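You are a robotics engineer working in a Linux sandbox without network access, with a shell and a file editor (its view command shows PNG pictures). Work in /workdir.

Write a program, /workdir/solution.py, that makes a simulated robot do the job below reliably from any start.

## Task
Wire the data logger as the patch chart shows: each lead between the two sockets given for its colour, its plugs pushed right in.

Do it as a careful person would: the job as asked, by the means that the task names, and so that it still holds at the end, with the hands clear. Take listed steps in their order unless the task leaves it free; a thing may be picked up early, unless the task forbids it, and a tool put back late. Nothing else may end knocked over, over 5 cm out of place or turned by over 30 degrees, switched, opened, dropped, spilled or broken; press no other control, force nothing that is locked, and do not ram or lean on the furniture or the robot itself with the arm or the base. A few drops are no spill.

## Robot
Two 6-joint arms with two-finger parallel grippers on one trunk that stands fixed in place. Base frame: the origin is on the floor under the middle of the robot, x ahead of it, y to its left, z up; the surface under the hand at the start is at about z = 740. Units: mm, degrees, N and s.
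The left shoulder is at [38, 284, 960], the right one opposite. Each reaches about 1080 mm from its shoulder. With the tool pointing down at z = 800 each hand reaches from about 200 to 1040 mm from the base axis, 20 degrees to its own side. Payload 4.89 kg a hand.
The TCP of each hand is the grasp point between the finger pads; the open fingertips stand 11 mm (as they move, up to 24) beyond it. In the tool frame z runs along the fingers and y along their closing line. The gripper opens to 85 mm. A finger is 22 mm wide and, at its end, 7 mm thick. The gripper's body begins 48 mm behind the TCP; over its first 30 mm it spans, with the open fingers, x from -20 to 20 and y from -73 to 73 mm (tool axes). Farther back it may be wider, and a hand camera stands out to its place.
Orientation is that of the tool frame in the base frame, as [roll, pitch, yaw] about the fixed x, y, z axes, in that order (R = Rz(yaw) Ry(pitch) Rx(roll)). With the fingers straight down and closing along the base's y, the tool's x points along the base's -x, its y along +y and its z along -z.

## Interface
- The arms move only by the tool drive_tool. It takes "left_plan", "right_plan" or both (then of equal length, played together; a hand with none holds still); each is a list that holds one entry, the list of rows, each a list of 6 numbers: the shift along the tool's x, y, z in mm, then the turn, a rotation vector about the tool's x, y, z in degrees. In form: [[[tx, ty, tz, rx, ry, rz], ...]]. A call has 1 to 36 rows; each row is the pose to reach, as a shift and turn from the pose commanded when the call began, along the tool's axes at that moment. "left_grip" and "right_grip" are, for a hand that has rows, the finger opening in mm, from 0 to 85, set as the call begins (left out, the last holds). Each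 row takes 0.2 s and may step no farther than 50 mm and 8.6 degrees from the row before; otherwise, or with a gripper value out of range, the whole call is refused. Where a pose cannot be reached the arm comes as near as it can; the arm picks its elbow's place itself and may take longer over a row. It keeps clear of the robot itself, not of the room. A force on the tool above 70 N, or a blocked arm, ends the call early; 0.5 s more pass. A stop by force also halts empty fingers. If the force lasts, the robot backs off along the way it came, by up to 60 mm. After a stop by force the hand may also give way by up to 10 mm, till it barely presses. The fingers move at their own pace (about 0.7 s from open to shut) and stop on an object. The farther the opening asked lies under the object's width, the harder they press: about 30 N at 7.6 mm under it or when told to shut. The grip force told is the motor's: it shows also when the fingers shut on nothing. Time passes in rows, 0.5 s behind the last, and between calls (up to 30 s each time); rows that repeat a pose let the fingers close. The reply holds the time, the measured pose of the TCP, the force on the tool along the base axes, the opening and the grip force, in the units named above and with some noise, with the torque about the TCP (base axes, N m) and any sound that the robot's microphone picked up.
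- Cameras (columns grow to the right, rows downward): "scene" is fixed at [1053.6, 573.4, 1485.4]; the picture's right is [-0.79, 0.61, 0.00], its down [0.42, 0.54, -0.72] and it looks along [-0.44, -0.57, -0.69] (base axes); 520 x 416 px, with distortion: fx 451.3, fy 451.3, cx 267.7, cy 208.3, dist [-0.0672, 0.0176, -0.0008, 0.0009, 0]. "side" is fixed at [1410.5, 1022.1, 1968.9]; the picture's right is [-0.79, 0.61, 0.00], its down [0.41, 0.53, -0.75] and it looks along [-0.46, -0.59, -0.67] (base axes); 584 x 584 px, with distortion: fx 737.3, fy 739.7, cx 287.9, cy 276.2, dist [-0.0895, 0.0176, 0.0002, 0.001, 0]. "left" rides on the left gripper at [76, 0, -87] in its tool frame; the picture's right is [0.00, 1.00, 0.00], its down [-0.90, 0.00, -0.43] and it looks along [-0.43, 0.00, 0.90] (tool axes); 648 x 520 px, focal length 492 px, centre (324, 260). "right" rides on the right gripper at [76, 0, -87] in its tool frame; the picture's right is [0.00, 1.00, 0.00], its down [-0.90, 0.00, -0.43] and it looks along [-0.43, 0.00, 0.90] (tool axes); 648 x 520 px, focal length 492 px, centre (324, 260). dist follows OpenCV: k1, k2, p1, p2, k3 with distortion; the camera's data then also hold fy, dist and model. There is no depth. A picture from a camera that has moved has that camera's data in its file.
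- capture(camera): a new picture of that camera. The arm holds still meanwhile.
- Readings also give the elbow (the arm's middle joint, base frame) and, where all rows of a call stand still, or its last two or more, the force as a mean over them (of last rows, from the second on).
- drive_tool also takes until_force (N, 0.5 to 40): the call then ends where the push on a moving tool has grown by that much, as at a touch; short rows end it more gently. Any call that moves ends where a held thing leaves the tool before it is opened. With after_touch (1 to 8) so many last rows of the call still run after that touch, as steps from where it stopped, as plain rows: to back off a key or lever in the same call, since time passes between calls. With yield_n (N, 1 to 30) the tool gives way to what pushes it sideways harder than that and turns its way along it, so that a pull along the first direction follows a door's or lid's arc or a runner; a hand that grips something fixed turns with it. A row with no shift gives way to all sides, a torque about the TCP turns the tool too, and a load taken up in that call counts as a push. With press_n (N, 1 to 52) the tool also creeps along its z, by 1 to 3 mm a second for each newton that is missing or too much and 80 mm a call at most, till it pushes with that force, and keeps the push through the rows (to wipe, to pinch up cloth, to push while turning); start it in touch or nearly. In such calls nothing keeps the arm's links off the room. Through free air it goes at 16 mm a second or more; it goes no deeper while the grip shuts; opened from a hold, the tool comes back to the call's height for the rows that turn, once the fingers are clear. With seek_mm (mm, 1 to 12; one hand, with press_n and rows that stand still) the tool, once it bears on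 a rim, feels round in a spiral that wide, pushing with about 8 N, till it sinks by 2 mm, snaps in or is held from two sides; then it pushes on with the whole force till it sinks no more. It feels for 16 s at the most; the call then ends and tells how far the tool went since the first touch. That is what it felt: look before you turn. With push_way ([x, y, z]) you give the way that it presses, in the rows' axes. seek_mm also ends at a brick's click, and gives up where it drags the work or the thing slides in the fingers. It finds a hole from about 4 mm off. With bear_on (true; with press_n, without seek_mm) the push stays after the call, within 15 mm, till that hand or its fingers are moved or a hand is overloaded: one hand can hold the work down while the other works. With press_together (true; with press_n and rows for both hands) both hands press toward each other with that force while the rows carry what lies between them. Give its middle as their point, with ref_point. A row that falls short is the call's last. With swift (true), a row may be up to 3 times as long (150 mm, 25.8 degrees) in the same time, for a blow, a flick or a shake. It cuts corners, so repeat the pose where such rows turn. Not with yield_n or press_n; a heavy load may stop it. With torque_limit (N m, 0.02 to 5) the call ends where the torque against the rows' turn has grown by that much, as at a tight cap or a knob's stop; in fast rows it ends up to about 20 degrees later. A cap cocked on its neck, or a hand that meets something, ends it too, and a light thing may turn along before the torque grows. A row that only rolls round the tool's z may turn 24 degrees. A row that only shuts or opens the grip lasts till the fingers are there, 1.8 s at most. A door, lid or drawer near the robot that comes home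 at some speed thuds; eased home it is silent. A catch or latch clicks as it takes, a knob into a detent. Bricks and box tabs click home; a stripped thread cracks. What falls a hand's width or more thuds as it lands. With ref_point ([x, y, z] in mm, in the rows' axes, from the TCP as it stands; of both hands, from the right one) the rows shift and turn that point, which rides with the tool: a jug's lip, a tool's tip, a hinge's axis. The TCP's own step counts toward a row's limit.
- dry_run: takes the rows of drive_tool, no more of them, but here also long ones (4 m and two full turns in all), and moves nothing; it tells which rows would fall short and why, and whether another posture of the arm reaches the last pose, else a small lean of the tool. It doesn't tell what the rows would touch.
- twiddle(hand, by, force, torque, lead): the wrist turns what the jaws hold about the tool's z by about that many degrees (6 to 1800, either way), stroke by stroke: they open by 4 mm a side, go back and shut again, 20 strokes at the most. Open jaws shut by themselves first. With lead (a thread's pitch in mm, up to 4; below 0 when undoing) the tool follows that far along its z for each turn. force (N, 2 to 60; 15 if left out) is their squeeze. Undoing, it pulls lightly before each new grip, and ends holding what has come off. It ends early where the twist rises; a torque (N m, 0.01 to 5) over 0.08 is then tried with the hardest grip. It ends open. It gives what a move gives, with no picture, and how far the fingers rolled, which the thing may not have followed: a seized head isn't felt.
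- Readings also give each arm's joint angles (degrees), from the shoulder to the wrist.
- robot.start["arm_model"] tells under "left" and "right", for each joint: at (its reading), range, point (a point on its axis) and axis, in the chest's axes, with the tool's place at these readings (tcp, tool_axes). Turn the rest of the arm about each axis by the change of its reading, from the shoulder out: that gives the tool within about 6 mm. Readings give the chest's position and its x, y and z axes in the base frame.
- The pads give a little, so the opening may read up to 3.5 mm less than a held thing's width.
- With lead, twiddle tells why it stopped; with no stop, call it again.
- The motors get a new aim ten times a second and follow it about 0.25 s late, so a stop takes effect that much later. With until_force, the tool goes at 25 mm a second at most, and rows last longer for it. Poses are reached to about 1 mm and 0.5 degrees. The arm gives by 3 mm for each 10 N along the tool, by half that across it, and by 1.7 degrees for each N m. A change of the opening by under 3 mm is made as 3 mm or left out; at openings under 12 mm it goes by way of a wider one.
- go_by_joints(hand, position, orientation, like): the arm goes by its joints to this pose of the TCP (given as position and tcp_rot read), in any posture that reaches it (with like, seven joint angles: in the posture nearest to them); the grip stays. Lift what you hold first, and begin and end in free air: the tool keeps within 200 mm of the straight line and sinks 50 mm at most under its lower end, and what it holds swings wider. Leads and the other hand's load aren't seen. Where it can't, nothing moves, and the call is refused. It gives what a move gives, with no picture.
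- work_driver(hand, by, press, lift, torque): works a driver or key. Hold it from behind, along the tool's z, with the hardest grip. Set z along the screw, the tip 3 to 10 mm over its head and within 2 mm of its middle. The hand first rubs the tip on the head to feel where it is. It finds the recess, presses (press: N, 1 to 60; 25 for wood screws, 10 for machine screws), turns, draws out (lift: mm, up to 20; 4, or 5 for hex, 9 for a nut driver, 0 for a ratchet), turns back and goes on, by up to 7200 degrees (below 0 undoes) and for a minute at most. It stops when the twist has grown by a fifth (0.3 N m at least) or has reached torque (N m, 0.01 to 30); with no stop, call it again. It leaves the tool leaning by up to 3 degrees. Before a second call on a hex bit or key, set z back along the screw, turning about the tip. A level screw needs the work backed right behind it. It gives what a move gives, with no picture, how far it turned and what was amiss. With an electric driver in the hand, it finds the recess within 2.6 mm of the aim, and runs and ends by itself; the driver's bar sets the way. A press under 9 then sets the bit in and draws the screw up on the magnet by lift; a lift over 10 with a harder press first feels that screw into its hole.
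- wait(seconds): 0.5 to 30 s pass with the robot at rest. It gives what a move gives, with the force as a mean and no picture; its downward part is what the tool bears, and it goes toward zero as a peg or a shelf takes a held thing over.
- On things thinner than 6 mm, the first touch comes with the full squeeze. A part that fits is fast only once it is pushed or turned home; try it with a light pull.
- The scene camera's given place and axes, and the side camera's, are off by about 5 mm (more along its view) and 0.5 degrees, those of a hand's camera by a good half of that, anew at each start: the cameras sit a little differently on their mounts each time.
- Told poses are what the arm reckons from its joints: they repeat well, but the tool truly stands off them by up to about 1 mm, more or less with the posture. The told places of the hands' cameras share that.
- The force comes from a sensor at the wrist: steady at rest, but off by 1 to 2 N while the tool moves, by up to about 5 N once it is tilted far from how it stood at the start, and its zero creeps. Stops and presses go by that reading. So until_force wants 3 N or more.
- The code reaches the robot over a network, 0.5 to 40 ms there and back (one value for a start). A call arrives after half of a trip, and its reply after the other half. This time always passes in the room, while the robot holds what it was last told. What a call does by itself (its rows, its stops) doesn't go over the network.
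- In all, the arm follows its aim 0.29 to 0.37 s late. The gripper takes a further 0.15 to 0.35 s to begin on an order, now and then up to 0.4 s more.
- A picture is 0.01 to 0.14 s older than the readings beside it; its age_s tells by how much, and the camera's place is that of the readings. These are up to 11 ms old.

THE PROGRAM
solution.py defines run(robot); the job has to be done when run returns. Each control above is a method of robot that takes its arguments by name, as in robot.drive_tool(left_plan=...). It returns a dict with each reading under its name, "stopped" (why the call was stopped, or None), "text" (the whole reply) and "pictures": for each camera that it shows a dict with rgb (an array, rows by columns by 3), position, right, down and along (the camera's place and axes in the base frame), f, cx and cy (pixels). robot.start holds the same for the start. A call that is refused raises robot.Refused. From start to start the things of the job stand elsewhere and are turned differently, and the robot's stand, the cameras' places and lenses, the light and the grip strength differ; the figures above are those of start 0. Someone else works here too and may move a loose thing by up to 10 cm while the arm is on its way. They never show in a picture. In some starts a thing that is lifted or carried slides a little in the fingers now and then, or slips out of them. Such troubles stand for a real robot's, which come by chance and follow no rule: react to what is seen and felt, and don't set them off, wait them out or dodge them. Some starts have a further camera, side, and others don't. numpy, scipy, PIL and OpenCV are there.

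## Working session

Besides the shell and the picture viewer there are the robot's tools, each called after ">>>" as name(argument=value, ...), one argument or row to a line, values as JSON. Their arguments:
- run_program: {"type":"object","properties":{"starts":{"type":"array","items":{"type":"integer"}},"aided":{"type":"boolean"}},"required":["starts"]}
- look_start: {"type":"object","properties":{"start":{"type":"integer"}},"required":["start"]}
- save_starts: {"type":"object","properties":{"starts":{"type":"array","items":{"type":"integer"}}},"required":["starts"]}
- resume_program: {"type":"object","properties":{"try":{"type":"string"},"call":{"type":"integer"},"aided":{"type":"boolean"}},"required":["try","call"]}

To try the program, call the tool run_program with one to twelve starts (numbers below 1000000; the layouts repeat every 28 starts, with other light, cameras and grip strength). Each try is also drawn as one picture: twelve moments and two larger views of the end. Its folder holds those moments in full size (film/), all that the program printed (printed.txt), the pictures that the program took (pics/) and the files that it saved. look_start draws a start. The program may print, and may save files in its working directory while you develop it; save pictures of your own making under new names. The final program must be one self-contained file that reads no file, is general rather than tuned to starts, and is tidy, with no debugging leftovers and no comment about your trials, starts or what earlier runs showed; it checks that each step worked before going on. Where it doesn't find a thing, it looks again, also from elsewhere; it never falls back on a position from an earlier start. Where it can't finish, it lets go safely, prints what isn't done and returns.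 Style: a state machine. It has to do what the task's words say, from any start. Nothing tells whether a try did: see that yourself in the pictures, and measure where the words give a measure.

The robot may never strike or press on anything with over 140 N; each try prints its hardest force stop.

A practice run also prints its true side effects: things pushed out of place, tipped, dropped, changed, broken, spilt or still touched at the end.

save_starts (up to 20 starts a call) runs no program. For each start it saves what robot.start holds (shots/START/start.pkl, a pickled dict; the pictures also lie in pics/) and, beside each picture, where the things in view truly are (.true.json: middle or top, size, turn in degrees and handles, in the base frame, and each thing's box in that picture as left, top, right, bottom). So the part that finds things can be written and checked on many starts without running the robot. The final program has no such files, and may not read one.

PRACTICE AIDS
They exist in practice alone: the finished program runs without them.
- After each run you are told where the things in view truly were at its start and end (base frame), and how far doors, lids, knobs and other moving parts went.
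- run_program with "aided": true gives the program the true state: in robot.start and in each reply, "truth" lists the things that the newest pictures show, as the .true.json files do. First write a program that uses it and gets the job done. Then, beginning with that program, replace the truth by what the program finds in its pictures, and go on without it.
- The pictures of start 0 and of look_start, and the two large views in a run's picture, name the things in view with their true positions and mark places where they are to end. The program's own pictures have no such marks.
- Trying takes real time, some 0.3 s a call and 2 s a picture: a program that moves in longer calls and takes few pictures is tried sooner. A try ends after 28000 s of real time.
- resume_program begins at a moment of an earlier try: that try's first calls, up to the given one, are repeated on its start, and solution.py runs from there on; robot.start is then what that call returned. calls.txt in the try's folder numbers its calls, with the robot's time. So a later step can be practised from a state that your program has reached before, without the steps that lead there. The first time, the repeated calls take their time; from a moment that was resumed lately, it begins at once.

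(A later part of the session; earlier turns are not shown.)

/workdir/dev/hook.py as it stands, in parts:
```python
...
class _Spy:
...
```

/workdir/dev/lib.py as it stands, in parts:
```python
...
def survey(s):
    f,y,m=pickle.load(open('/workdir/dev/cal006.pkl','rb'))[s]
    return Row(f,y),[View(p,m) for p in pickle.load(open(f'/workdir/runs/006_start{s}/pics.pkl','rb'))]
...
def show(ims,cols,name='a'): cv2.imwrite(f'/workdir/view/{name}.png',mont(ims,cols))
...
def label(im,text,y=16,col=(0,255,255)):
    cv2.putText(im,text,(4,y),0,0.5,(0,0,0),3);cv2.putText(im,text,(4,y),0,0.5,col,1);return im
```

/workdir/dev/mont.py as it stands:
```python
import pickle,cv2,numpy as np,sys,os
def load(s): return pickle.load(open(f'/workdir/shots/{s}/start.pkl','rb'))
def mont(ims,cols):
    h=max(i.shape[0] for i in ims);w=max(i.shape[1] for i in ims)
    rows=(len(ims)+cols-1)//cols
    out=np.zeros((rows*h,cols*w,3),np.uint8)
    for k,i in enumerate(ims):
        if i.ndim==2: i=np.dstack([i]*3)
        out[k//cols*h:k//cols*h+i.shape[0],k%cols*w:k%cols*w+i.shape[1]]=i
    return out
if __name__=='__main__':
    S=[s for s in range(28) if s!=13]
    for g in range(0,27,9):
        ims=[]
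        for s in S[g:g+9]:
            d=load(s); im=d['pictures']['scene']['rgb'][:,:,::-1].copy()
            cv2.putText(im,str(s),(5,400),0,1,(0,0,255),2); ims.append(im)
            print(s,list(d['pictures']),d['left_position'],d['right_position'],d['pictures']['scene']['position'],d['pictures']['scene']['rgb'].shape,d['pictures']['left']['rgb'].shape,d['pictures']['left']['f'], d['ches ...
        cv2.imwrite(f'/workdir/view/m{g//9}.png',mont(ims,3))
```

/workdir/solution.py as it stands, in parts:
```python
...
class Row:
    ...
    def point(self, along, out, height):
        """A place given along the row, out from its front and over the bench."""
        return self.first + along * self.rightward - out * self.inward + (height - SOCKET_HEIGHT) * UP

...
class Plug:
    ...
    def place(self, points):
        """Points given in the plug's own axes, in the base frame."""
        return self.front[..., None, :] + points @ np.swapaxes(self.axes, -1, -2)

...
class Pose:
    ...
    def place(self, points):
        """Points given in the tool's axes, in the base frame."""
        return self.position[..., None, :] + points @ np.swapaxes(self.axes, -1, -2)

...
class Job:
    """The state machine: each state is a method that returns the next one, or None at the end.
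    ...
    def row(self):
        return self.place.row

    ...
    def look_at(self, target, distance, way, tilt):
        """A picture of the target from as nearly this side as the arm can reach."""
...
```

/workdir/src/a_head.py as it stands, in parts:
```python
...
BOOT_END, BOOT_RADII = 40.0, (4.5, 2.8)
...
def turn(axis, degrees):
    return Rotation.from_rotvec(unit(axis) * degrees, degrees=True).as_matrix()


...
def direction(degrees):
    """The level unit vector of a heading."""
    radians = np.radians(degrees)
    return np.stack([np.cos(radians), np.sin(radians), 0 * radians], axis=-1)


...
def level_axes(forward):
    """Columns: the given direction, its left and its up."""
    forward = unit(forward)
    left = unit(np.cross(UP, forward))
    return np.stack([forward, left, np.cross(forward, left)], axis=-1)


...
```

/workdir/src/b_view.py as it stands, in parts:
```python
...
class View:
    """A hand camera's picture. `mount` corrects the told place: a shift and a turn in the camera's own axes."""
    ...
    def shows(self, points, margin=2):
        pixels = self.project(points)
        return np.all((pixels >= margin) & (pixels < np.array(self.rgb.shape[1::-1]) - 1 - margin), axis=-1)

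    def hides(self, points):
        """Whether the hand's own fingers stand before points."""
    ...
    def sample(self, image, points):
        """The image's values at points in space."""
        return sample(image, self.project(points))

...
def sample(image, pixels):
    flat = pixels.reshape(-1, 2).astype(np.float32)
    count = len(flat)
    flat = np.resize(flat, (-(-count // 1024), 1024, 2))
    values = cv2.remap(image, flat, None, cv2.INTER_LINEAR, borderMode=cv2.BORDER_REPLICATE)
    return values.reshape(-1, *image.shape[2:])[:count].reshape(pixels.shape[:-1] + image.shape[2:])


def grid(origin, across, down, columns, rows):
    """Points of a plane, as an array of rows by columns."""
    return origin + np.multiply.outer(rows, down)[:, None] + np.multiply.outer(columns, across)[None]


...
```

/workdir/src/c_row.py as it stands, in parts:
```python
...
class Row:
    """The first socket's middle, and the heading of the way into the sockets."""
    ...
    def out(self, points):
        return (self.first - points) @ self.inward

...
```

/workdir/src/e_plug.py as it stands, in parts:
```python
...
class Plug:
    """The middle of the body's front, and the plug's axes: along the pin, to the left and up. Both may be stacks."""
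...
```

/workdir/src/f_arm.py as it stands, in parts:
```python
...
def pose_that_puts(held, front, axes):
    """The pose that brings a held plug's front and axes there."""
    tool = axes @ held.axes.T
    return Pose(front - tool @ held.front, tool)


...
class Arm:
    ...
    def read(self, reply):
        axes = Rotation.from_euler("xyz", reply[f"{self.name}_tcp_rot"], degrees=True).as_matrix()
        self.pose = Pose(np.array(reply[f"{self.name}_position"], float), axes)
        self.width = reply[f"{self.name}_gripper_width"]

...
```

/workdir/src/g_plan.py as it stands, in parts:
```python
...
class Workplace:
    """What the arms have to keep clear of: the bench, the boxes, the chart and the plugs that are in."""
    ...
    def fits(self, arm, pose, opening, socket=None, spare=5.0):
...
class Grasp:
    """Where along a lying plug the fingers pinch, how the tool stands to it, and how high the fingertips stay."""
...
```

View /workdir/view/a.png

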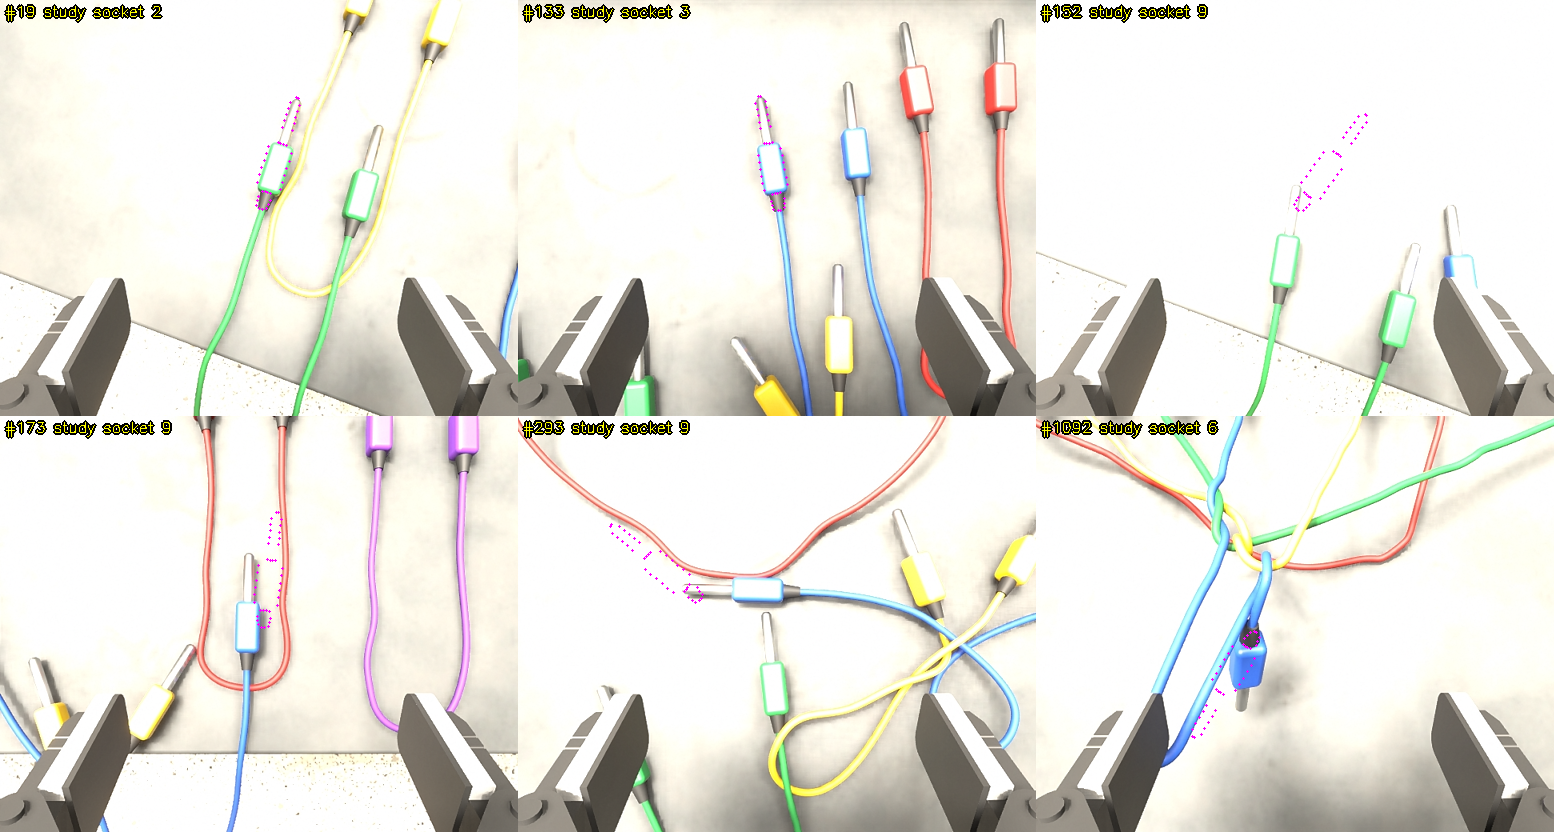

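```bash
cd /workdir && cat dev/lib.py && cp solution.py dev/solution_013.py && cat > dev/survey.py <<'E'

def run(robot):
    job = Job(_Spy(robot)); state = job.find_boxes
    while state and state != job.choose:
        state = state()
    views = [job.look_at(job.row.point(a, 150, 0), 400, 0, t) for a, t in ((110, 12), (330, 12), (560, 12), (330, 32))]
    pickle.dump(dict(row=(job.row.first, job.row.yaw), mount=job.arm.mount, wiring=job.wiring, card=(job.place.card.origin, job.place.card.axes),
                     views=[dict(rgb=v.rgb.astype(np.uint8), f=v.focus, cx=v.centre[0] + .5, cy=v.centre[1] + .5, position=v.told_position, right=v.told_axes[:, 0], down=v.told_axes[:, 1], along=v.told_axes[:, 2]) for v in views]), open("survey.pkl", "wb"))
    print("".join(job.wiring[i][0] for i in sorted(job.wiring)), job.row)
E
cat src/*.py dev/hook.py dev/survey.py > solution.py
```

```text
import glob,pickle,time,json,sys
sys.path.insert(0,'/workdir/dev')
from mont import mont,load
for _f in sorted(glob.glob('/workdir/src/*.py')): exec(compile(open(_f).read(),_f,'exec'))
np.set_printoptions(precision=2,suppress=True,linewidth=200)
def bgr(v): return np.clip(v.rgb[:,:,::-1],0,255).astype(np.uint8).copy()
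def truth(s): return [t for t in json.load(open(f'/workdir/shots/{s}/pics/000_scene.true.json'))['things'] if 'plug' in t['name']]
def survey(s):
    f,y,m=pickle.load(open('/workdir/dev/cal006.pkl','rb'))[s]
    return Row(f,y),[View(p,m) for p in pickle.load(open(f'/workdir/runs/006_start{s}/pics.pkl','rb'))]
def draw(im,plug,view,col=(255,0,255),text=None,k=1):
    px,n=outline(plug,view)
    for p in px: cv2.circle(im,tuple(np.round((p+0.5)*k-0.5).astype(int)),1,col,-1)
    if text: cv2.putText(im,text,tuple((view.project(plug.at(-50))*k).astype(int)),0,0.45,(0,0,0),3);cv2.putText(im,text,tuple((view.project(plug.at(-50))*k).astype(int)),0,0.45,(255,255,255),1)
def show(ims,cols,name='a'): cv2.imwrite(f'/workdir/view/{name}.png',mont(ims,cols))
import os,re
def runview(run,n,snap):
    """the picture of call n (or the last one before)"""
    caps=[int(x) for x in re.findall(r'#(\d+) capture',open(f'/workdir/runs/{run}/log.txt').read())]
    files=sorted((f for f in glob.glob(f'/workdir/runs/{run}/pics/*.png') if not os.path.basename(f).startswith('000')),key=lambda f:int(os.path.basename(f).split('_')[0]))
    files=files[len(files)-len(caps):] if len(files)>len(caps) else files
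    f=[files[sum(c<=n for c in caps)-1]]
    p=json.load(open(f[0][:-4]+'.json'));p['rgb']=cv2.imread(f[0])[:,:,::-1]
    return View(p,snap['mount'],snap.get('vwidth',snap['width']))
def snaps(run): return pickle.load(open(f'/workdir/runs/{run}/snap.pkl','rb'))
def label(im,text,y=16,col=(0,255,255)):
    cv2.putText(im,text,(4,y),0,0.5,(0,0,0),3);cv2.putText(im,text,(4,y),0,0.5,col,1);return im
```

>>> run_program(
  starts=[0,1,4,6,7,11,14,15,16,18,19,20],
  aided=true,
)

```text
start 0: the program ran to its end; ended at 36 s after 21 calls; force stops 0; side effects: none; picture: runs/014_start0/film.png
truly, at the start (base frame, mm): green lead middle [940.0, 157.0, 743.0]; green plug middle [974.0, 39.0, 747.0], turned -178.0 degrees; green plug middle [922.0, 39.0, 747.0], turned -176.0 degrees; yellow lead middle [877.0, 190.0, 742.0]; yellow plug middle [879.0, 77.0, 747.0], turned 165.0 degrees; yellow plug middle [828.0, 72.0, 747.0], turned 170.0 degrees; blue lead middle [771.0, 100.0, 743.0]; blue plug middle [767.0, -21.0, 747.0], turned 165.0 degrees; blue plug middle [716.0, -8.0, 747.0], turned 165.0 degrees; red lead middle [667.0, 112.0, 743.0]; red plug middle [665.0, -9.0, 747.0], turned 166.0 degrees; red plug middle [614.0, 3.0, 747.0], turned 166.0 degrees; purple lead middle [548.0, 83.0, 743.0]; purple plug middle [572.0, -36.0, 747.0], turned 179.0 degrees; purple plug middle [520.0, -35.0, 747.0], turned 179.0 degrees; orange lead middle [496.0, 181.0, 743.0]
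truly, at the end (base frame, mm): green lead middle [940.0, 157.0, 743.0]; green plug middle [974.0, 39.0, 747.0], turned -178.0 degrees; green plug middle [922.0, 39.0, 747.0], turned -176.0 degrees; yellow lead middle [877.0, 190.0, 742.0]; yellow plug middle [879.0, 77.0, 747.0], turned 165.0 degrees; yellow plug middle [828.0, 72.0, 747.0], turned 170.0 degrees; blue lead middle [771.0, 100.0, 743.0]; blue plug middle [767.0, -21.0, 747.0], turned 165.0 degrees; blue plug middle [716.0, -8.0, 747.0], turned 165.0 degrees; red lead middle [667.0, 112.0, 743.0]; red plug middle [665.0, -9.0, 747.0], turned 166.0 degrees; red plug middle [614.0, 3.0, 747.0], turned 166.0 degrees; purple lead middle [548.0, 83.0, 743.0]; purple plug middle [572.0, -36.0, 747.0], turned 179.0 degrees; purple plug middle [520.0, -35.0, 747.0], turned 179.0 degrees; orange lead middle [496.0, 181.0, 743.0]
rygbyrbgogppog Row(first=array([978.4, -87. , 772. ]), yaw=np.float64(-89.93412560541798))

start 1: the program ran to its end; ended at 36 s after 21 calls; force stops 0; side effects: none; picture: runs/014_start1/film.png
truly, at the start (base frame, mm): green lead middle [900.0, 208.0, 741.0]; green plug middle [966.0, 106.0, 747.0], turned -160.0 degrees; green plug middle [917.0, 88.0, 747.0], turned -160.0 degrees; yellow lead middle [869.0, 118.0, 743.0]; yellow plug middle [912.0, 2.0, 747.0], turned 178.0 degrees; yellow plug middle [860.0, 4.0, 747.0], turned 178.0 degrees; blue lead middle [696.0, 115.0, 744.0]; blue plug middle [779.0, 27.0, 747.0], turned -154.0 degrees; blue plug middle [734.0, 0.0, 747.0], turned -149.0 degrees; red lead middle [670.0, 120.0, 746.0]; red plug middle [683.0, -1.0, 747.0], turned 173.0 degrees; red plug middle [631.0, 6.0, 747.0],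 turned 174.0 degrees; purple lead middle [589.0, 140.0, 743.0]; purple plug middle [573.0, 20.0, 747.0], turned 160.0 degrees; purple plug middle [524.0, 38.0, 747.0], turned 160.0 degrees; orange lead middle [428.0, 159.0, 743.0]
truly, at the end (base frame, mm): green lead middle [900.0, 208.0, 741.0]; green plug middle [966.0, 106.0, 747.0], turned -160.0 degrees; green plug middle [917.0, 88.0, 747.0], turned -160.0 degrees; yellow lead middle [869.0, 118.0, 743.0]; yellow plug middle [912.0, 2.0, 747.0], turned 178.0 degrees; yellow plug middle [860.0, 4.0, 747.0], turned 178.0 degrees; blue lead middle [696.0, 115.0, 744.0]; blue plug middle [779.0, 27.0, 747.0], turned -154.0 degrees; blue plug middle [734.0, 0.0, 747.0], turned -149.0 degrees; red lead middle [670.0, 120.0, 746.0]; red plug middle [683.0, -1.0, 747.0], turned 173.0 degrees; red plug middle [631.0, 6.0, 747.0], turned 174.0 degrees; purple lead middle [589.0, 140.0, 743.0]; purple plug middle [573.0, 20.0, 747.0], turned 160.0 degrees; purple plug middle [524.0, 38.0, 747.0], turned 160.0 degrees; orange lead middle [428.0, 159.0, 743.0]
rygbyrbgogppog Row(first=array([978.1, -88.1, 771.9]), yaw=np.float64(-89.98790957384861))

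start 4: the program ran to its end; ended at 36 s after 21 calls; force stops 0; side effects: none; picture: runs/014_start4/film.png
truly, at the start (base frame, mm): green lead middle [1011.0, 26.0, 743.0]; green plug middle [1023.0, -94.0, 747.0], turned 173.0 degrees; green plug middle [971.0, -88.0, 747.0], turned 173.0 degrees; yellow lead middle [906.0, -2.0, 743.0]; yellow plug middle [926.0, -121.0, 747.0], turned 177.0 degrees; yellow plug middle [874.0, -119.0, 747.0], turned 177.0 degrees; blue lead middle [720.0, -3.0, 746.0]; blue plug middle [813.0, -55.0, 747.0], turned -145.0 degrees; blue plug middle [773.0, -130.0, 747.0], turned -155.0 degrees; red lead middle [711.0, -16.0, 744.0]; red plug middle [717.0, -144.0, 747.0], turned 178.0 degrees; red plug middle [671.0, -122.0, 747.0], turned 175.0 degrees; purple lead middle [592.0, 46.0, 743.0]; purple plug middle [630.0, -69.0, 747.0], turned -174.0 degrees; purple plug middle [578.0, -74.0, 747.0], turned -174.0 degrees; orange lead middle [518.0, 1.0, 743.0]
truly, at the end (base frame, mm): green lead middle [1011.0, 26.0, 743.0]; green plug middle [1023.0, -94.0, 747.0], turned 173.0 degrees; green plug middle [971.0, -88.0, 747.0], turned 173.0 degrees; yellow lead middle [906.0, -2.0, 743.0]; yellow plug middle [926.0, -121.0, 747.0], turned 177.0 degrees; yellow plug middle [874.0, -119.0, 747.0], turned 177.0 degrees; blue lead middle [720.0, -3.0, 746.0]; blue plug middle [813.0, -55.0, 747.0], turned -145.0 degrees; blue plug middle [773.0, -130.0, 747.0], turned -155.0 degrees; red lead middle [711.0, -16.0, 744.0]; red plug middle [717.0, -144.0, 747.0], turned 178.0 degrees; red plug middle [671.0, -122.0, 747.0], turned 175.0 degrees; purple lead middle [592.0, 46.0, 743.0]; purple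 plug middle [630.0, -69.0, 747.0], turned -174.0 degrees; purple plug middle [578.0, -74.0, 747.0], turned -174.0 degrees; orange lead middle [518.0, 1.0, 743.0]
rygbyrbgogppog Row(first=array([1028.4, -188.1,  772.7]), yaw=np.float64(-89.984355526729))

start 6: the program ran to its end; ended at 35 s after 21 calls; force stops 0; side effects: none; picture: runs/014_start6/film.png
truly, at the start (base frame, mm): green lead middle [1040.0, 184.0, 743.0]; green plug middle [1015.0, 66.0, 747.0], turned 156.0 degrees; green plug middle [967.0, 87.0, 747.0], turned 156.0 degrees; yellow lead middle [904.0, 176.0, 743.0]; yellow plug middle [890.0, 56.0, 747.0], turned 161.0 degrees; yellow plug middle [841.0, 73.0, 747.0], turned 161.0 degrees; blue lead middle [738.0, 136.0, 743.0]; blue plug middle [768.0, 19.0, 747.0], turned -178.0 degrees; blue plug middle [716.0, 17.0, 747.0], turned -178.0 degrees; red lead middle [616.0, 148.0, 743.0]; red plug middle [668.0, 37.0, 747.0], turned -167.0 degrees; red plug middle [618.0, 28.0, 747.0], turned -170.0 degrees; purple lead middle [573.0, 150.0, 746.0]; purple plug middle [573.0, 26.0, 747.0], turned 172.0 degrees; purple plug middle [523.0, 43.0, 747.0], turned 166.0 degrees; orange lead middle [504.0, 134.0, 744.0]
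truly, at the end (base frame, mm): green lead middle [1040.0, 184.0, 743.0]; green plug middle [1015.0, 66.0, 747.0], turned 156.0 degrees; green plug middle [967.0, 87.0, 747.0], turned 156.0 degrees; yellow lead middle [904.0, 176.0, 743.0]; yellow plug middle [890.0, 56.0, 747.0], turned 161.0 degrees; yellow plug middle [841.0, 73.0, 747.0], turned 161.0 degrees; blue lead middle [738.0, 136.0, 743.0]; blue plug middle [768.0, 19.0, 747.0], turned -178.0 degrees; blue plug middle [716.0, 17.0, 747.0], turned -178.0 degrees; red lead middle [616.0, 148.0, 743.0]; red plug middle [668.0, 37.0, 747.0], turned -167.0 degrees; red plug middle [618.0, 28.0, 747.0], turned -170.0 degrees; purple lead middle [573.0, 150.0, 746.0]; purple plug middle [573.0, 26.0, 747.0], turned 172.0 degrees; purple plug middle [523.0, 43.0, 747.0], turned 166.0 degrees; orange lead middle [504.0, 134.0, 744.0]
rygbyrbgogppog Row(first=array([977.7, -38.6, 772. ]), yaw=np.float64(-90.04796607221157))

start 7: the program ran to its end; ended at 36 s after 21 calls; force stops 0; side effects: none; picture: runs/014_start7/film.png
truly, at the start (base frame, mm): green lead middle [976.0, 18.0, 743.0]; green plug middle [1025.0, -92.0, 747.0], turned -166.0 degrees; green plug middle [974.0, -104.0, 747.0], turned -167.0 degrees; yellow lead middle [921.0, 18.0, 745.0]; yellow plug middle [924.0, -105.0, 747.0], turned 171.0 degrees; yellow plug middle [876.0, -92.0, 747.0], turned 171.0 degrees; blue lead middle [862.0, 44.0, 744.0]; blue plug middle [810.0, -65.0, 747.0], turned 141.0 degrees; blue plug middle [768.0, -33.0, 747.0], turned 141.0 degrees; red lead middle [701.0, -15.0, 743.0]; red plug middle [739.0, -130.0, 747.0], turned -174.0 degrees; red plug middle [687.0, -135.0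, 747.0], turned -174.0 degrees; purple lead middle [565.0, -3.0, 743.0]; purple plug middle [607.0, -116.0, 747.0], turned -172.0 degrees; purple plug middle [556.0, -123.0, 747.0], turned -172.0 degrees; orange lead middle [482.0, -9.0, 743.0]
truly, at the end (base frame, mm): green lead middle [976.0, 18.0, 743.0]; green plug middle [1025.0, -92.0, 747.0], turned -166.0 degrees; green plug middle [974.0, -104.0, 747.0], turned -167.0 degrees; yellow lead middle [921.0, 18.0, 745.0]; yellow plug middle [924.0, -105.0, 747.0], turned 171.0 degrees; yellow plug middle [876.0, -92.0, 747.0], turned 171.0 degrees; blue lead middle [862.0, 44.0, 744.0]; blue plug middle [810.0, -65.0, 747.0], turned 141.0 degrees; blue plug middle [768.0, -33.0, 747.0], turned 141.0 degrees; red lead middle [701.0, -15.0, 743.0]; red plug middle [739.0, -130.0, 747.0], turned -174.0 degrees; red plug middle [687.0, -135.0, 747.0], turned -174.0 degrees; purple lead middle [565.0, -3.0, 743.0]; purple plug middle [607.0, -116.0, 747.0], turned -172.0 degrees; purple plug middle [556.0, -123.0, 747.0], turned -172.0 degrees; orange lead middle [482.0, -9.0, 743.0]
rygbyrbgogppog Row(first=array([1027.7, -187.3,  771.8]), yaw=np.float64(-89.98189302570155))

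start 11: the program ran to its end; ended at 36 s after 21 calls; force stops 0; side effects: none; picture: runs/014_start11/film.png
truly, at the start (base frame, mm): green lead middle [909.0, 118.0, 743.0]; green plug middle [991.0, 29.0, 747.0], turned -150.0 degrees; green plug middle [946.0, 2.0, 747.0], turned -150.0 degrees; yellow lead middle [824.0, 152.0, 744.0]; yellow plug middle [883.0, 33.0, 747.0], turned -163.0 degrees; yellow plug middle [830.0, 46.0, 747.0], turned -156.0 degrees; blue lead middle [761.0, 141.0, 744.0]; blue plug middle [790.0, 25.0, 747.0], turned -176.0 degrees; blue plug middle [739.0, 22.0, 747.0], turned -178.0 degrees; red lead middle [617.0, 113.0, 744.0]; red plug middle [684.0, 11.0, 747.0], turned -158.0 degrees; red plug middle [634.0, -7.0, 747.0], turned -161.0 degrees; purple lead middle [551.0, 99.0, 744.0]; purple plug middle [578.0, -14.0, 747.0], turned -177.0 degrees; purple plug middle [526.0, -24.0, 747.0], turned -180.0 degrees; orange lead middle [413.0, 110.0, 743.0]
truly, at the end (base frame, mm): green lead middle [909.0, 118.0, 743.0]; green plug middle [991.0, 29.0, 747.0], turned -150.0 degrees; green plug middle [946.0, 2.0, 747.0], turned -150.0 degrees; yellow lead middle [824.0, 152.0, 744.0]; yellow plug middle [883.0, 33.0, 747.0], turned -163.0 degrees; yellow plug middle [830.0, 46.0, 747.0], turned -156.0 degrees; blue lead middle [761.0, 141.0, 744.0]; blue plug middle [790.0, 25.0, 747.0], turned -176.0 degrees; blue plug middle [739.0, 22.0, 747.0], turned -178.0 degrees; red lead middle [617.0, 113.0, 744.0]; red plug middle [684.0, 11.0, 747.0], turned -158.0 degrees; red plug middle [634.0, -7.0, 747.0], turned -161.0 degrees; purple lead middle [551.0, 99.0, 744.0]; purple plug middle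 [578.0, -14.0, 747.0], turned -177.0 degrees; purple plug middle [526.0, -24.0, 747.0], turned -180.0 degrees; orange lead middle [413.0, 110.0, 743.0]
rygbyrbgogppog Row(first=array([976.6, -87.7, 772.4]), yaw=np.float64(-90.04386412425505))

start 14: the program ran to its end; ended at 35 s after 21 calls; force stops 0; side effects: none; picture: runs/014_start14/film.png
truly, at the start (base frame, mm): green lead middle [982.0, 139.0, 743.0]; green plug middle [996.0, 19.0, 747.0], turned 174.0 degrees; green plug middle [944.0, 24.0, 747.0], turned 174.0 degrees; yellow lead middle [857.0, 171.0, 743.0]; yellow plug middle [867.0, 50.0, 747.0], turned 173.0 degrees; yellow plug middle [816.0, 57.0, 747.0], turned 173.0 degrees; blue lead middle [788.0, 204.0, 743.0]; blue plug middle [769.0, 85.0, 747.0], turned 158.0 degrees; blue plug middle [721.0, 104.0, 747.0], turned 158.0 degrees; red lead middle [730.0, 138.0, 744.0]; red plug middle [715.0, 18.0, 747.0], turned 161.0 degrees; red plug middle [666.0, 35.0, 747.0], turned 161.0 degrees; purple lead middle [599.0, 185.0, 743.0]; purple plug middle [580.0, 65.0, 747.0], turned 158.0 degrees; purple plug middle [531.0, 85.0, 747.0], turned 158.0 degrees; orange lead middle [423.0, 167.0, 743.0]
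truly, at the end (base frame, mm): green lead middle [982.0, 139.0, 743.0]; green plug middle [996.0, 19.0, 747.0], turned 174.0 degrees; green plug middle [944.0, 24.0, 747.0], turned 174.0 degrees; yellow lead middle [857.0, 171.0, 743.0]; yellow plug middle [867.0, 50.0, 747.0], turned 173.0 degrees; yellow plug middle [816.0, 57.0, 747.0], turned 173.0 degrees; blue lead middle [788.0, 204.0, 743.0]; blue plug middle [769.0, 85.0, 747.0], turned 158.0 degrees; blue plug middle [721.0, 104.0, 747.0], turned 158.0 degrees; red lead middle [730.0, 138.0, 744.0]; red plug middle [715.0, 18.0, 747.0], turned 161.0 degrees; red plug middle [666.0, 35.0, 747.0], turned 161.0 degrees; purple lead middle [599.0, 185.0, 743.0]; purple plug middle [580.0, 65.0, 747.0], turned 158.0 degrees; purple plug middle [531.0, 85.0, 747.0], turned 158.0 degrees; orange lead middle [423.0, 167.0, 743.0]
rygbyrbgogppog Row(first=array([978. , -37.8, 771.9]), yaw=np.float64(-89.99512141655286))

start 15: the program ran to its end; ended at 34 s after 21 calls; force stops 0; side effects: none; picture: runs/014_start15/film.png
truly, at the start (base frame, mm): green lead middle [913.0, 145.0, 743.0]; green plug middle [998.0, 59.0, 747.0], turned -148.0 degrees; green plug middle [954.0, 31.0, 747.0], turned -147.0 degrees; yellow lead middle [908.0, 155.0, 746.0]; yellow plug middle [890.0, 39.0, 747.0], turned 157.0 degrees; yellow plug middle [839.0, 52.0, 747.0], turned 156.0 degrees; blue lead middle [747.0, 112.0, 743.0]; blue plug middle [776.0, -5.0, 747.0], turned -179.0 degrees; blue plug middle [724.0, -6.0, 747.0], turned -179.0 degrees; red lead middle [633.0, 139.0, 743.0]; red plug middle [666.0, 19.0, 747.0], turned -173.0 degrees; red plug middle [617.0, 22.0, 747.0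], turned -178.0 degrees; purple lead middle [552.0, 129.0, 743.0]; purple plug middle [572.0, 7.0, 747.0], turned 179.0 degrees; purple plug middle [522.0, 16.0, 747.0], turned 177.0 degrees; orange lead middle [437.0, 161.0, 743.0]
truly, at the end (base frame, mm): green lead middle [913.0, 145.0, 743.0]; green plug middle [998.0, 59.0, 747.0], turned -148.0 degrees; green plug middle [954.0, 31.0, 747.0], turned -147.0 degrees; yellow lead middle [908.0, 155.0, 746.0]; yellow plug middle [890.0, 39.0, 747.0], turned 157.0 degrees; yellow plug middle [839.0, 52.0, 747.0], turned 156.0 degrees; blue lead middle [747.0, 112.0, 743.0]; blue plug middle [776.0, -5.0, 747.0], turned -179.0 degrees; blue plug middle [724.0, -6.0, 747.0], turned -179.0 degrees; red lead middle [633.0, 139.0, 743.0]; red plug middle [666.0, 19.0, 747.0], turned -173.0 degrees; red plug middle [617.0, 22.0, 747.0], turned -178.0 degrees; purple lead middle [552.0, 129.0, 743.0]; purple plug middle [572.0, 7.0, 747.0], turned 179.0 degrees; purple plug middle [522.0, 16.0, 747.0], turned 177.0 degrees; orange lead middle [437.0, 161.0, 743.0]
rygbyrbgogppog Row(first=array([977.5, -88.3, 772.2]), yaw=np.float64(-90.06516858343528))

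start 16: the program ran to its end; ended at 36 s after 21 calls; force stops 0; side effects: none; picture: runs/014_start16/film.png
truly, at the start (base frame, mm): green lead middle [997.0, 139.0, 743.0]; green plug middle [1032.0, 23.0, 747.0], turned -176.0 degrees; green plug middle [980.0, 19.0, 747.0], turned -176.0 degrees; yellow lead middle [865.0, 148.0, 743.0]; yellow plug middle [878.0, 28.0, 747.0], turned 174.0 degrees; yellow plug middle [826.0, 33.0, 747.0], turned 174.0 degrees; blue lead middle [733.0, 140.0, 743.0]; blue plug middle [766.0, 24.0, 747.0], turned -177.0 degrees; blue plug middle [714.0, 21.0, 747.0], turned -177.0 degrees; red lead middle [649.0, 155.0, 743.0]; red plug middle [670.0, 36.0, 747.0], turned 177.0 degrees; red plug middle [618.0, 38.0, 747.0], turned 177.0 degrees; purple lead middle [490.0, 150.0, 744.0]; purple plug middle [558.0, 50.0, 747.0], turned -157.0 degrees; purple plug middle [510.0, 30.0, 747.0], turned -158.0 degrees; orange lead middle [439.0, 163.0, 744.0]
truly, at the end (base frame, mm): green lead middle [997.0, 139.0, 743.0]; green plug middle [1032.0, 23.0, 747.0], turned -176.0 degrees; green plug middle [980.0, 19.0, 747.0], turned -176.0 degrees; yellow lead middle [865.0, 148.0, 743.0]; yellow plug middle [878.0, 28.0, 747.0], turned 174.0 degrees; yellow plug middle [826.0, 33.0, 747.0], turned 174.0 degrees; blue lead middle [733.0, 140.0, 743.0]; blue plug middle [766.0, 24.0, 747.0], turned -177.0 degrees; blue plug middle [714.0, 21.0, 747.0], turned -177.0 degrees; red lead middle [649.0, 155.0, 743.0]; red plug middle [670.0, 36.0, 747.0], turned 177.0 degrees; red plug middle [618.0, 38.0, 747.0], turned 177.0 degrees; purple lead middle [490.0, 150.0, 744.0]; purple plug middle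 [558.0, 50.0, 747.0], turned -157.0 degrees; purple plug middle [510.0, 30.0, 747.0], turned -158.0 degrees; orange lead middle [439.0, 163.0, 744.0]
rygbyrbgogppog Row(first=array([978.6, -37.8, 772.7]), yaw=np.float64(-89.99977349601403))

start 18: the program ran to its end; ended at 35 s after 21 calls; force stops 0; side effects: none; picture: runs/014_start18/film.png
truly, at the start (base frame, mm): green lead middle [1022.0, 129.0, 743.0]; green plug middle [1002.0, 10.0, 747.0], turned 158.0 degrees; green plug middle [953.0, 30.0, 747.0], turned 158.0 degrees; yellow lead middle [875.0, 181.0, 742.0]; yellow plug middle [873.0, 60.0, 747.0], turned 167.0 degrees; yellow plug middle [823.0, 71.0, 747.0], turned 167.0 degrees; blue lead middle [731.0, 138.0, 743.0]; blue plug middle [762.0, 21.0, 747.0], turned -178.0 degrees; blue plug middle [710.0, 19.0, 747.0], turned -178.0 degrees; red lead middle [645.0, 114.0, 743.0]; red plug middle [673.0, -4.0, 747.0], turned -179.0 degrees; red plug middle [621.0, -5.0, 747.0], turned -179.0 degrees; purple lead middle [551.0, 96.0, 743.0]; purple plug middle [577.0, -22.0, 747.0], turned -180.0 degrees; purple plug middle [525.0, -22.0, 747.0], turned 180.0 degrees; orange lead middle [452.0, 97.0, 743.0]
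truly, at the end (base frame, mm): green lead middle [1022.0, 129.0, 743.0]; green plug middle [1002.0, 10.0, 747.0], turned 158.0 degrees; green plug middle [953.0, 30.0, 747.0], turned 158.0 degrees; yellow lead middle [875.0, 181.0, 742.0]; yellow plug middle [873.0, 60.0, 747.0], turned 167.0 degrees; yellow plug middle [823.0, 71.0, 747.0], turned 167.0 degrees; blue lead middle [731.0, 138.0, 743.0]; blue plug middle [762.0, 21.0, 747.0], turned -178.0 degrees; blue plug middle [710.0, 19.0, 747.0], turned -178.0 degrees; red lead middle [645.0, 114.0, 743.0]; red plug middle [673.0, -4.0, 747.0], turned -179.0 degrees; red plug middle [621.0, -5.0, 747.0], turned -179.0 degrees; purple lead middle [551.0, 96.0, 743.0]; purple plug middle [577.0, -22.0, 747.0], turned -180.0 degrees; purple plug middle [525.0, -22.0, 747.0], turned 180.0 degrees; orange lead middle [452.0, 97.0, 743.0]
rygbyrbgogppog Row(first=array([977.9, -88.2, 772.9]), yaw=np.float64(-90.02086493727445))

start 19: the program ran to its end; ended at 35 s after 21 calls; force stops 0; side effects: none; picture: runs/014_start19/film.png
truly, at the start (base frame, mm): green lead middle [1022.0, 243.0, 743.0]; green plug middle [1017.0, 122.0, 747.0], turned 165.0 degrees; green plug middle [967.0, 136.0, 747.0], turned 165.0 degrees; yellow lead middle [836.0, 217.0, 744.0]; yellow plug middle [906.0, 112.0, 747.0], turned -158.0 degrees; yellow plug middle [854.0, 103.0, 747.0], turned -156.0 degrees; blue lead middle [767.0, 226.0, 744.0]; blue plug middle [782.0, 112.0, 747.0], turned 174.0 degrees; blue plug middle [731.0, 105.0, 747.0], turned 173.0 degrees; red lead middle [668.0, 199.0, 743.0]; red plug middle [690.0, 80.0, 747.0], turned 178.0 degrees; red plug middle [638.0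, 82.0, 747.0], turned 178.0 degrees; purple lead middle [526.0, 194.0, 743.0]; purple plug middle [570.0, 82.0, 747.0], turned -171.0 degrees; purple plug middle [518.0, 73.0, 747.0], turned -171.0 degrees; orange lead middle [447.0, 201.0, 743.0]
truly, at the end (base frame, mm): green lead middle [1022.0, 243.0, 743.0]; green plug middle [1017.0, 122.0, 747.0], turned 165.0 degrees; green plug middle [967.0, 136.0, 747.0], turned 165.0 degrees; yellow lead middle [836.0, 217.0, 744.0]; yellow plug middle [906.0, 112.0, 747.0], turned -158.0 degrees; yellow plug middle [854.0, 103.0, 747.0], turned -156.0 degrees; blue lead middle [767.0, 226.0, 744.0]; blue plug middle [782.0, 112.0, 747.0], turned 174.0 degrees; blue plug middle [731.0, 105.0, 747.0], turned 173.0 degrees; red lead middle [668.0, 199.0, 743.0]; red plug middle [690.0, 80.0, 747.0], turned 178.0 degrees; red plug middle [638.0, 82.0, 747.0], turned 178.0 degrees; purple lead middle [526.0, 194.0, 743.0]; purple plug middle [570.0, 82.0, 747.0], turned -171.0 degrees; purple plug middle [518.0, 73.0, 747.0], turned -171.0 degrees; orange lead middle [447.0, 201.0, 743.0]
rygbyrbgogppog Row(first=array([979.6,  14. , 772.6]), yaw=np.float64(-89.80351213073368))

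start 20: the program ran to its end; ended at 35 s after 21 calls; force stops 0; side effects: none; picture: runs/014_start20/film.png
truly, at the start (base frame, mm): green lead middle [935.0, 105.0, 741.0]; green plug middle [966.0, -12.0, 747.0], turned -178.0 degrees; green plug middle [914.0, -14.0, 747.0], turned -177.0 degrees; yellow lead middle [927.0, -14.0, 743.0]; yellow plug middle [952.0, -132.0, 747.0], turned 180.0 degrees; yellow plug middle [900.0, -132.0, 747.0], turned 180.0 degrees; blue lead middle [779.0, 40.0, 743.0]; blue plug middle [819.0, -72.0, 747.0], turned -170.0 degrees; blue plug middle [768.0, -82.0, 747.0], turned -175.0 degrees; red lead middle [702.0, -2.0, 743.0]; red plug middle [731.0, -120.0, 747.0], turned -172.0 degrees; red plug middle [678.0, -122.0, 747.0], turned 179.0 degrees; purple lead middle [598.0, 24.0, 743.0]; purple plug middle [619.0, -95.0, 747.0], turned 178.0 degrees; purple plug middle [567.0, -93.0, 747.0], turned 178.0 degrees; orange lead middle [462.0, -6.0, 743.0]
truly, at the end (base frame, mm): green lead middle [935.0, 105.0, 741.0]; green plug middle [966.0, -12.0, 747.0], turned -178.0 degrees; green plug middle [914.0, -14.0, 747.0], turned -177.0 degrees; yellow lead middle [927.0, -14.0, 743.0]; yellow plug middle [952.0, -132.0, 747.0], turned 180.0 degrees; yellow plug middle [900.0, -132.0, 747.0], turned 180.0 degrees; blue lead middle [779.0, 40.0, 743.0]; blue plug middle [819.0, -72.0, 747.0], turned -170.0 degrees; blue plug middle [768.0, -82.0, 747.0], turned -175.0 degrees; red lead middle [702.0, -2.0, 743.0]; red plug middle [731.0, -120.0, 747.0], turned -172.0 degrees; red plug middle [678.0, -122.0, 747.0], turned 179.0 degrees; purple lead middle [598.0, 24.0, 743.0]; purple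 plug middle [619.0, -95.0, 747.0], turned 178.0 degrees; purple plug middle [567.0, -93.0, 747.0], turned 178.0 degrees; orange lead middle [462.0, -6.0, 743.0]
rygbyrbgogppog Row(first=array([1028.4, -187.3,  771.9]), yaw=np.float64(-89.96174313460052))
```

```bash
cd /workdir && cat > dev/ortho.py <<'E'
exec(open('/workdir/dev/lib.py').read())
def ortho(row,views,k=1.0,al=(-90,790),ou=(-5,330)):
    P=grid(row.point(0,0,3),row.rightward,-row.inward,np.arange(*al,1/k),np.arange(*ou,1/k))
    best=np.full(P.shape[:2],np.inf);im=np.zeros(P.shape,np.float32)
    for v in views:
        d=np.linalg.norm(P-v.position,axis=-1)+1e4*(~v.shows(P)|v.hides(P))
        m=d<best;best[m]=d[m];im[m]=v.sample(v.rgb,P)[m]
    return np.clip(im[:,:,::-1],0,255).astype(np.uint8).copy()
def load_survey(run):
    d=pickle.load(open(f'/workdir/runs/{run}/survey.pkl','rb'));return Row(*d['row']),[View(p,d['mount']) for p in d['views']]
if __name__=='__main__':
    ims=[]
    for s in sys.argv[2].split(','):
        row,views=load_survey(f'{sys.argv[1]}_start{s}');ims.append(label(ortho(row,views[:3],1.0),s))
    show(ims,2)
E
python dev/ortho.py 014 0,1,4,6,7,11,14,15,16,19
```

```text
(no output)
```

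View /workdir/view/a.png

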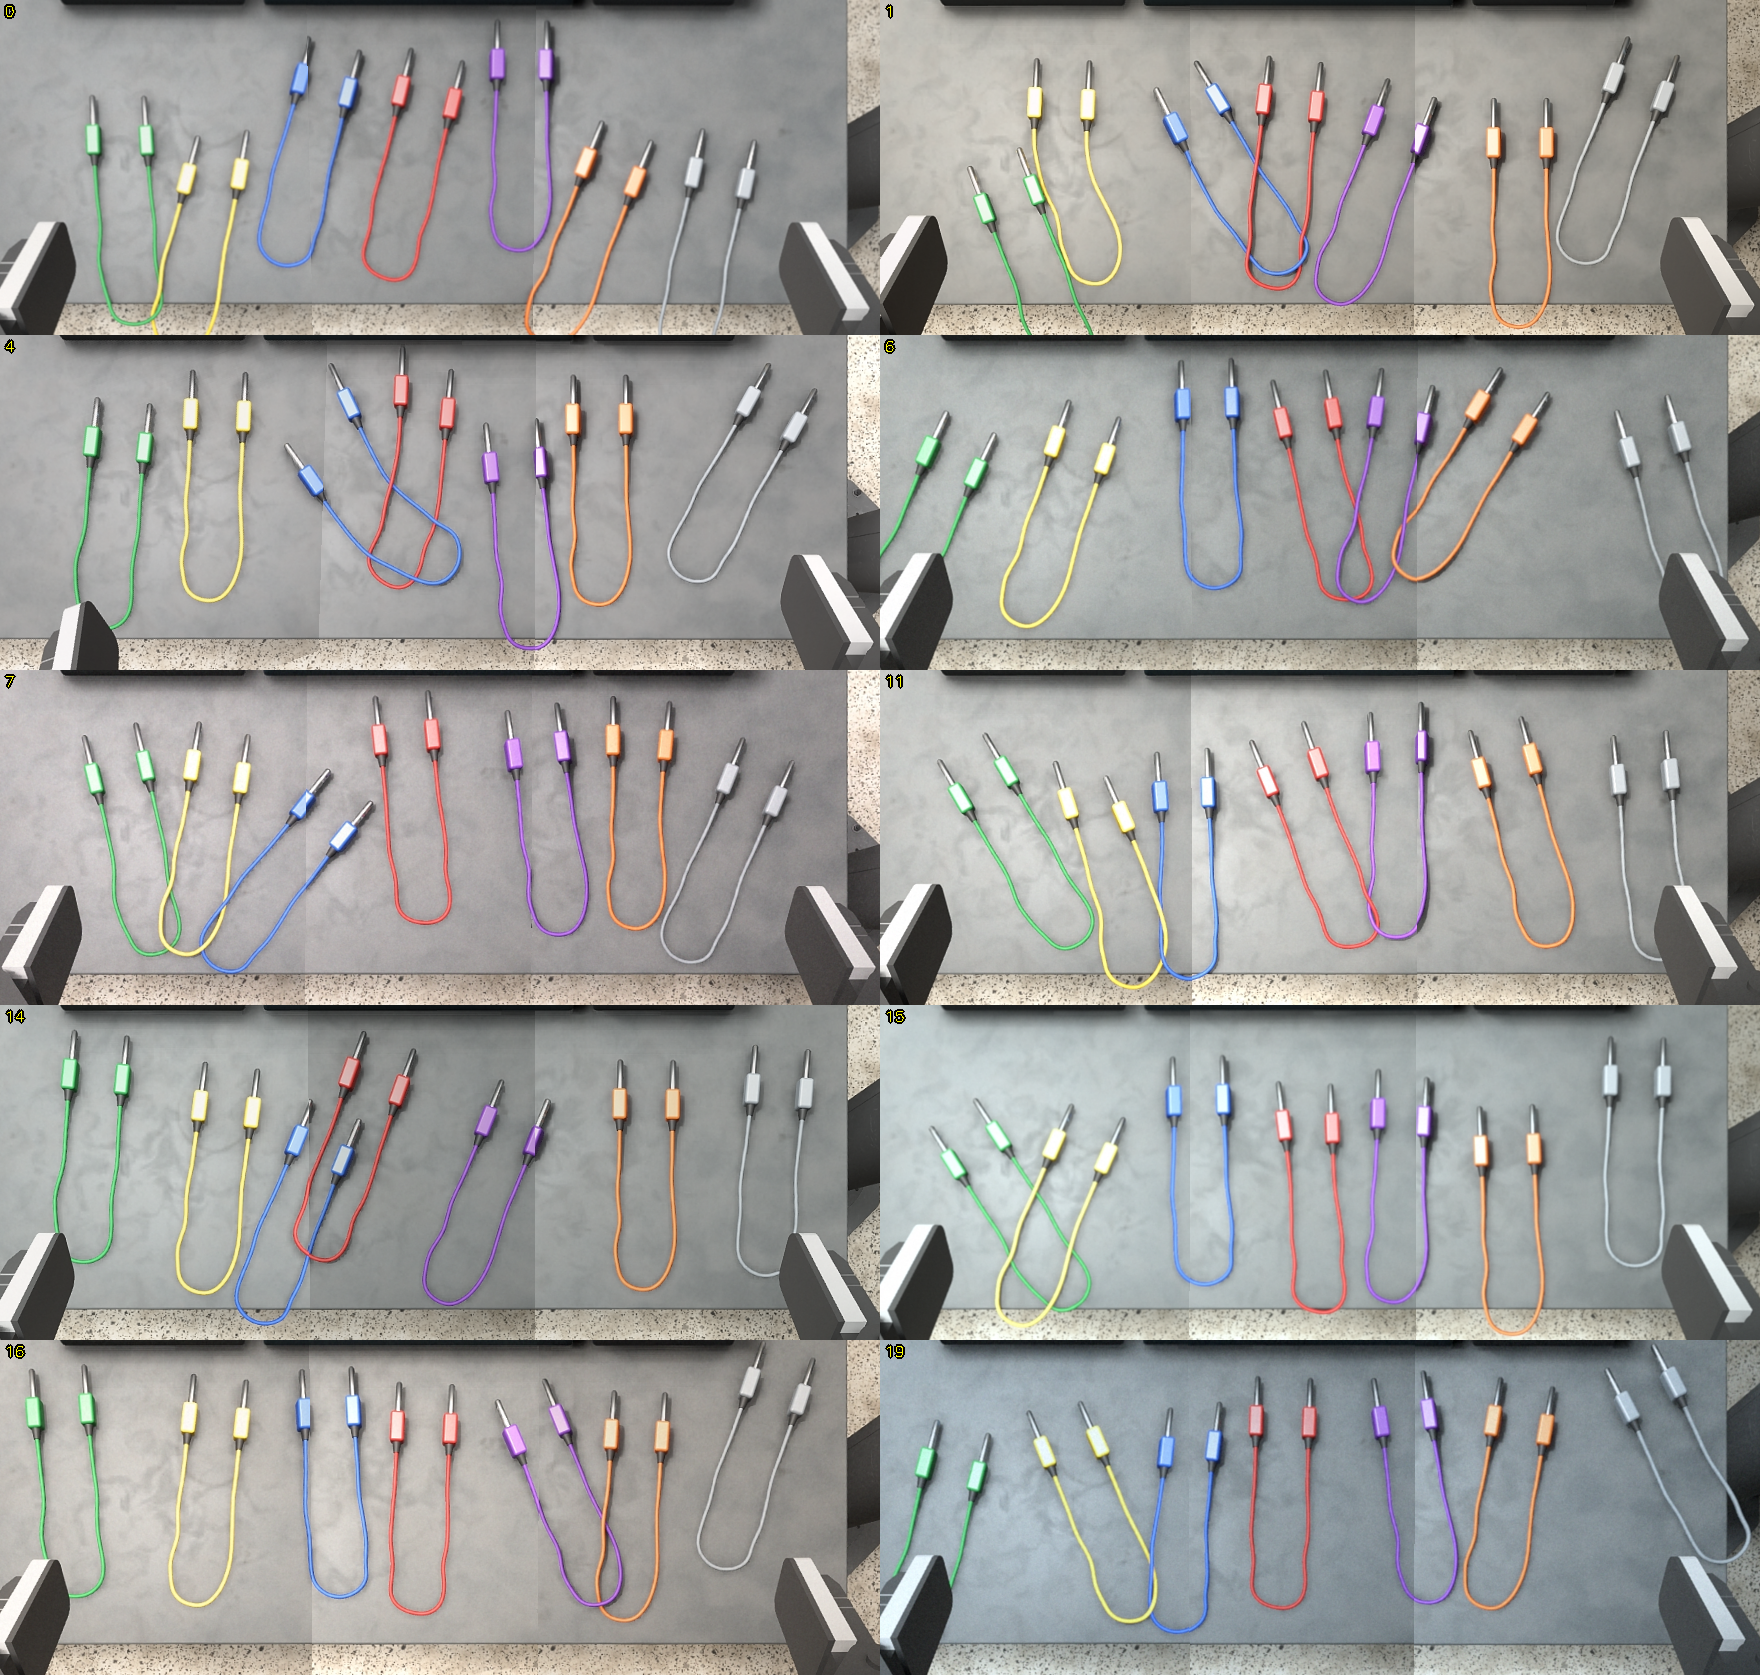

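```bash
cd /workdir && python - <<'E'
import glob,re,numpy as np
for f in sorted(glob.glob('runs/01[03]_start*/log.txt')+glob.glob('runs/00[89]_start*/log.txt')):
    st=None;g=None;out=[];n=0
    for l in open(f):
        m=re.match(r'\[(\w+)\]',l)
        if m: st=m[1]
        m=re.match(r'   held \[(.*?)\] \[(.*?)\]',l)
        if m:
            v=np.array((m[1]+' '+m[2]).split(),float)
            if st=='grip': g=v
            elif st=='aim' and g is not None:
                n+=1;d=v-g
                if np.abs(d[:3]).max()>2.0 or np.abs(d[3:]).max()>5: out.append(np.round(d,0).tolist())
    print(f.split('/')[1],n,out, open(f).read().count('left the tool'))
E
cat runs/013_start4/printed.txt | head; ls runs/013_start4
```

```text
009_start0 13 [] 2
009_start1 12 [] 6
010_start0 14 [] 0
010_start1 14 [] 0
010_start2 9 [] 0
010_start3 4 [] 0
010_start4 1 [] 0
010_start7 15 [[-2.0, 0.0, 3.0, -2.0, 0.0, 4.0]] 0
013_start10 14 [] 0
013_start11 13 [] 0
013_start12 14 [] 0
013_start17 15 [] 0
013_start2 14 [] 0
013_start20 14 [] 2
013_start3 14 [] 0
013_start4 11 [] 0
013_start5 14 [[-2.0, -0.0, 3.0, -2.0, -0.0, 4.0]] 0
013_start6 15 [[-2.0, -0.0, 2.0, -0.0, 0.0, 1.0]] 0
013_start8 14 [[-2.0, -0.0, 3.0, -0.0, -1.0, 1.0]] 0
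013_start9 14 [] 0
Not done: socket 2 from the left lacks its yellow plug.
Not done: socket 5 from the left lacks its yellow plug.
Not done: socket 7 from the left lacks its blue plug.
seated 11 picks 29 sim 1702.4 real 2343
calls.txt
film
film.png
log.txt
pics
printed.txt
snap.pkl
solution.py
trace.txt
```

```bash
cd /workdir && cat > dev/t_hang.py <<'E'
exec(open('/workdir/dev/lib.py').read())
class R: start=pickle.load(open('/workdir/shots/4/start.pkl','rb'))
arm=Arm(R,'left');print(arm.shoulder)
for first in ((978,-88,772),(978,12,772),(1028,-188,772),(1028,-38,772)):
    row=Row(np.array(first,float),-90.);place=Workplace(row)
    held=Grasp(-21,30).held(Plug(np.zeros(3),np.eye(3)))
    print(first)
    for h in (7,200,430,490):
        line=[]
        for up,yaw in ((0,0),(0,35),(25,0),(25,35),(50,0),(50,35),(50,60),(60,75)):
            if h==7 and up: line.append('   -');continue
            ax=level_axes(direction(row.yaw+yaw))@turn([0,1,0],-up)
            ok=[a for a in range(-60,400,5) if place.fits(arm,pose_that_puts(held,row.point(a,250 if h==7 else 170,h)+BOOT_END*ax[:,0],ax),14,spare=10)]
            line.append(f'{ok[0]:4d}' if ok else 'none')
        print(h,*line)
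E
python dev/t_hang.py; python - <<'E'
import pickle,glob
for s in range(28):
    try:
        import json
        T=json.load(open(f'/workdir/shots/{s}/pics/000_scene.true.json'))
        if s==0: print([ (k, type(v)) for k,v in T.items()], [t['name'] for t in T['things']])
    except Exception as e: pass
E
```

```text
[ 60.1 419.9 960. ]
(978, -88, 772)
7   15  -35    -    -    -    -    -    -
200   60    5   25  -60   15  -55 none none
430  160   95  105   -5   70  -35 none none
490  205  135  140   25  100  -20 none none
(978, 12, 772)
7    5  -50    -    -    -    -    -    -
200   40  -20   20  -60   35  -60 none none
430  145   70  105  -20  110  -50 none none
490  185  110  140    5  140  -35 none none
(1028, -188, 772)
7   90   40    -    -    -    -    -    -
200  140   90  100   20   80 none none none
430  245  185  175   75  120 none none none
490  290  225  205  105  140 none none none
(1028, -38, 772)
7   60    5    -    -    -    -    -    -
200  100   40   75  -25   75  -15 none none
430  200  130  155   35  140    5 none none
490  245  170  190   65  170   20 none none
[('time_s', <class 'float'>), ('things', <class 'list'>)] ['green lead', 'green plug', 'green plug', 'yellow lead', 'yellow plug', 'yellow plug', 'blue lead', 'blue plug', 'blue plug', 'red lead', 'red plug', 'red plug', 'purple lead', 'purple plug', 'purple plug', 'orange lead']
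```

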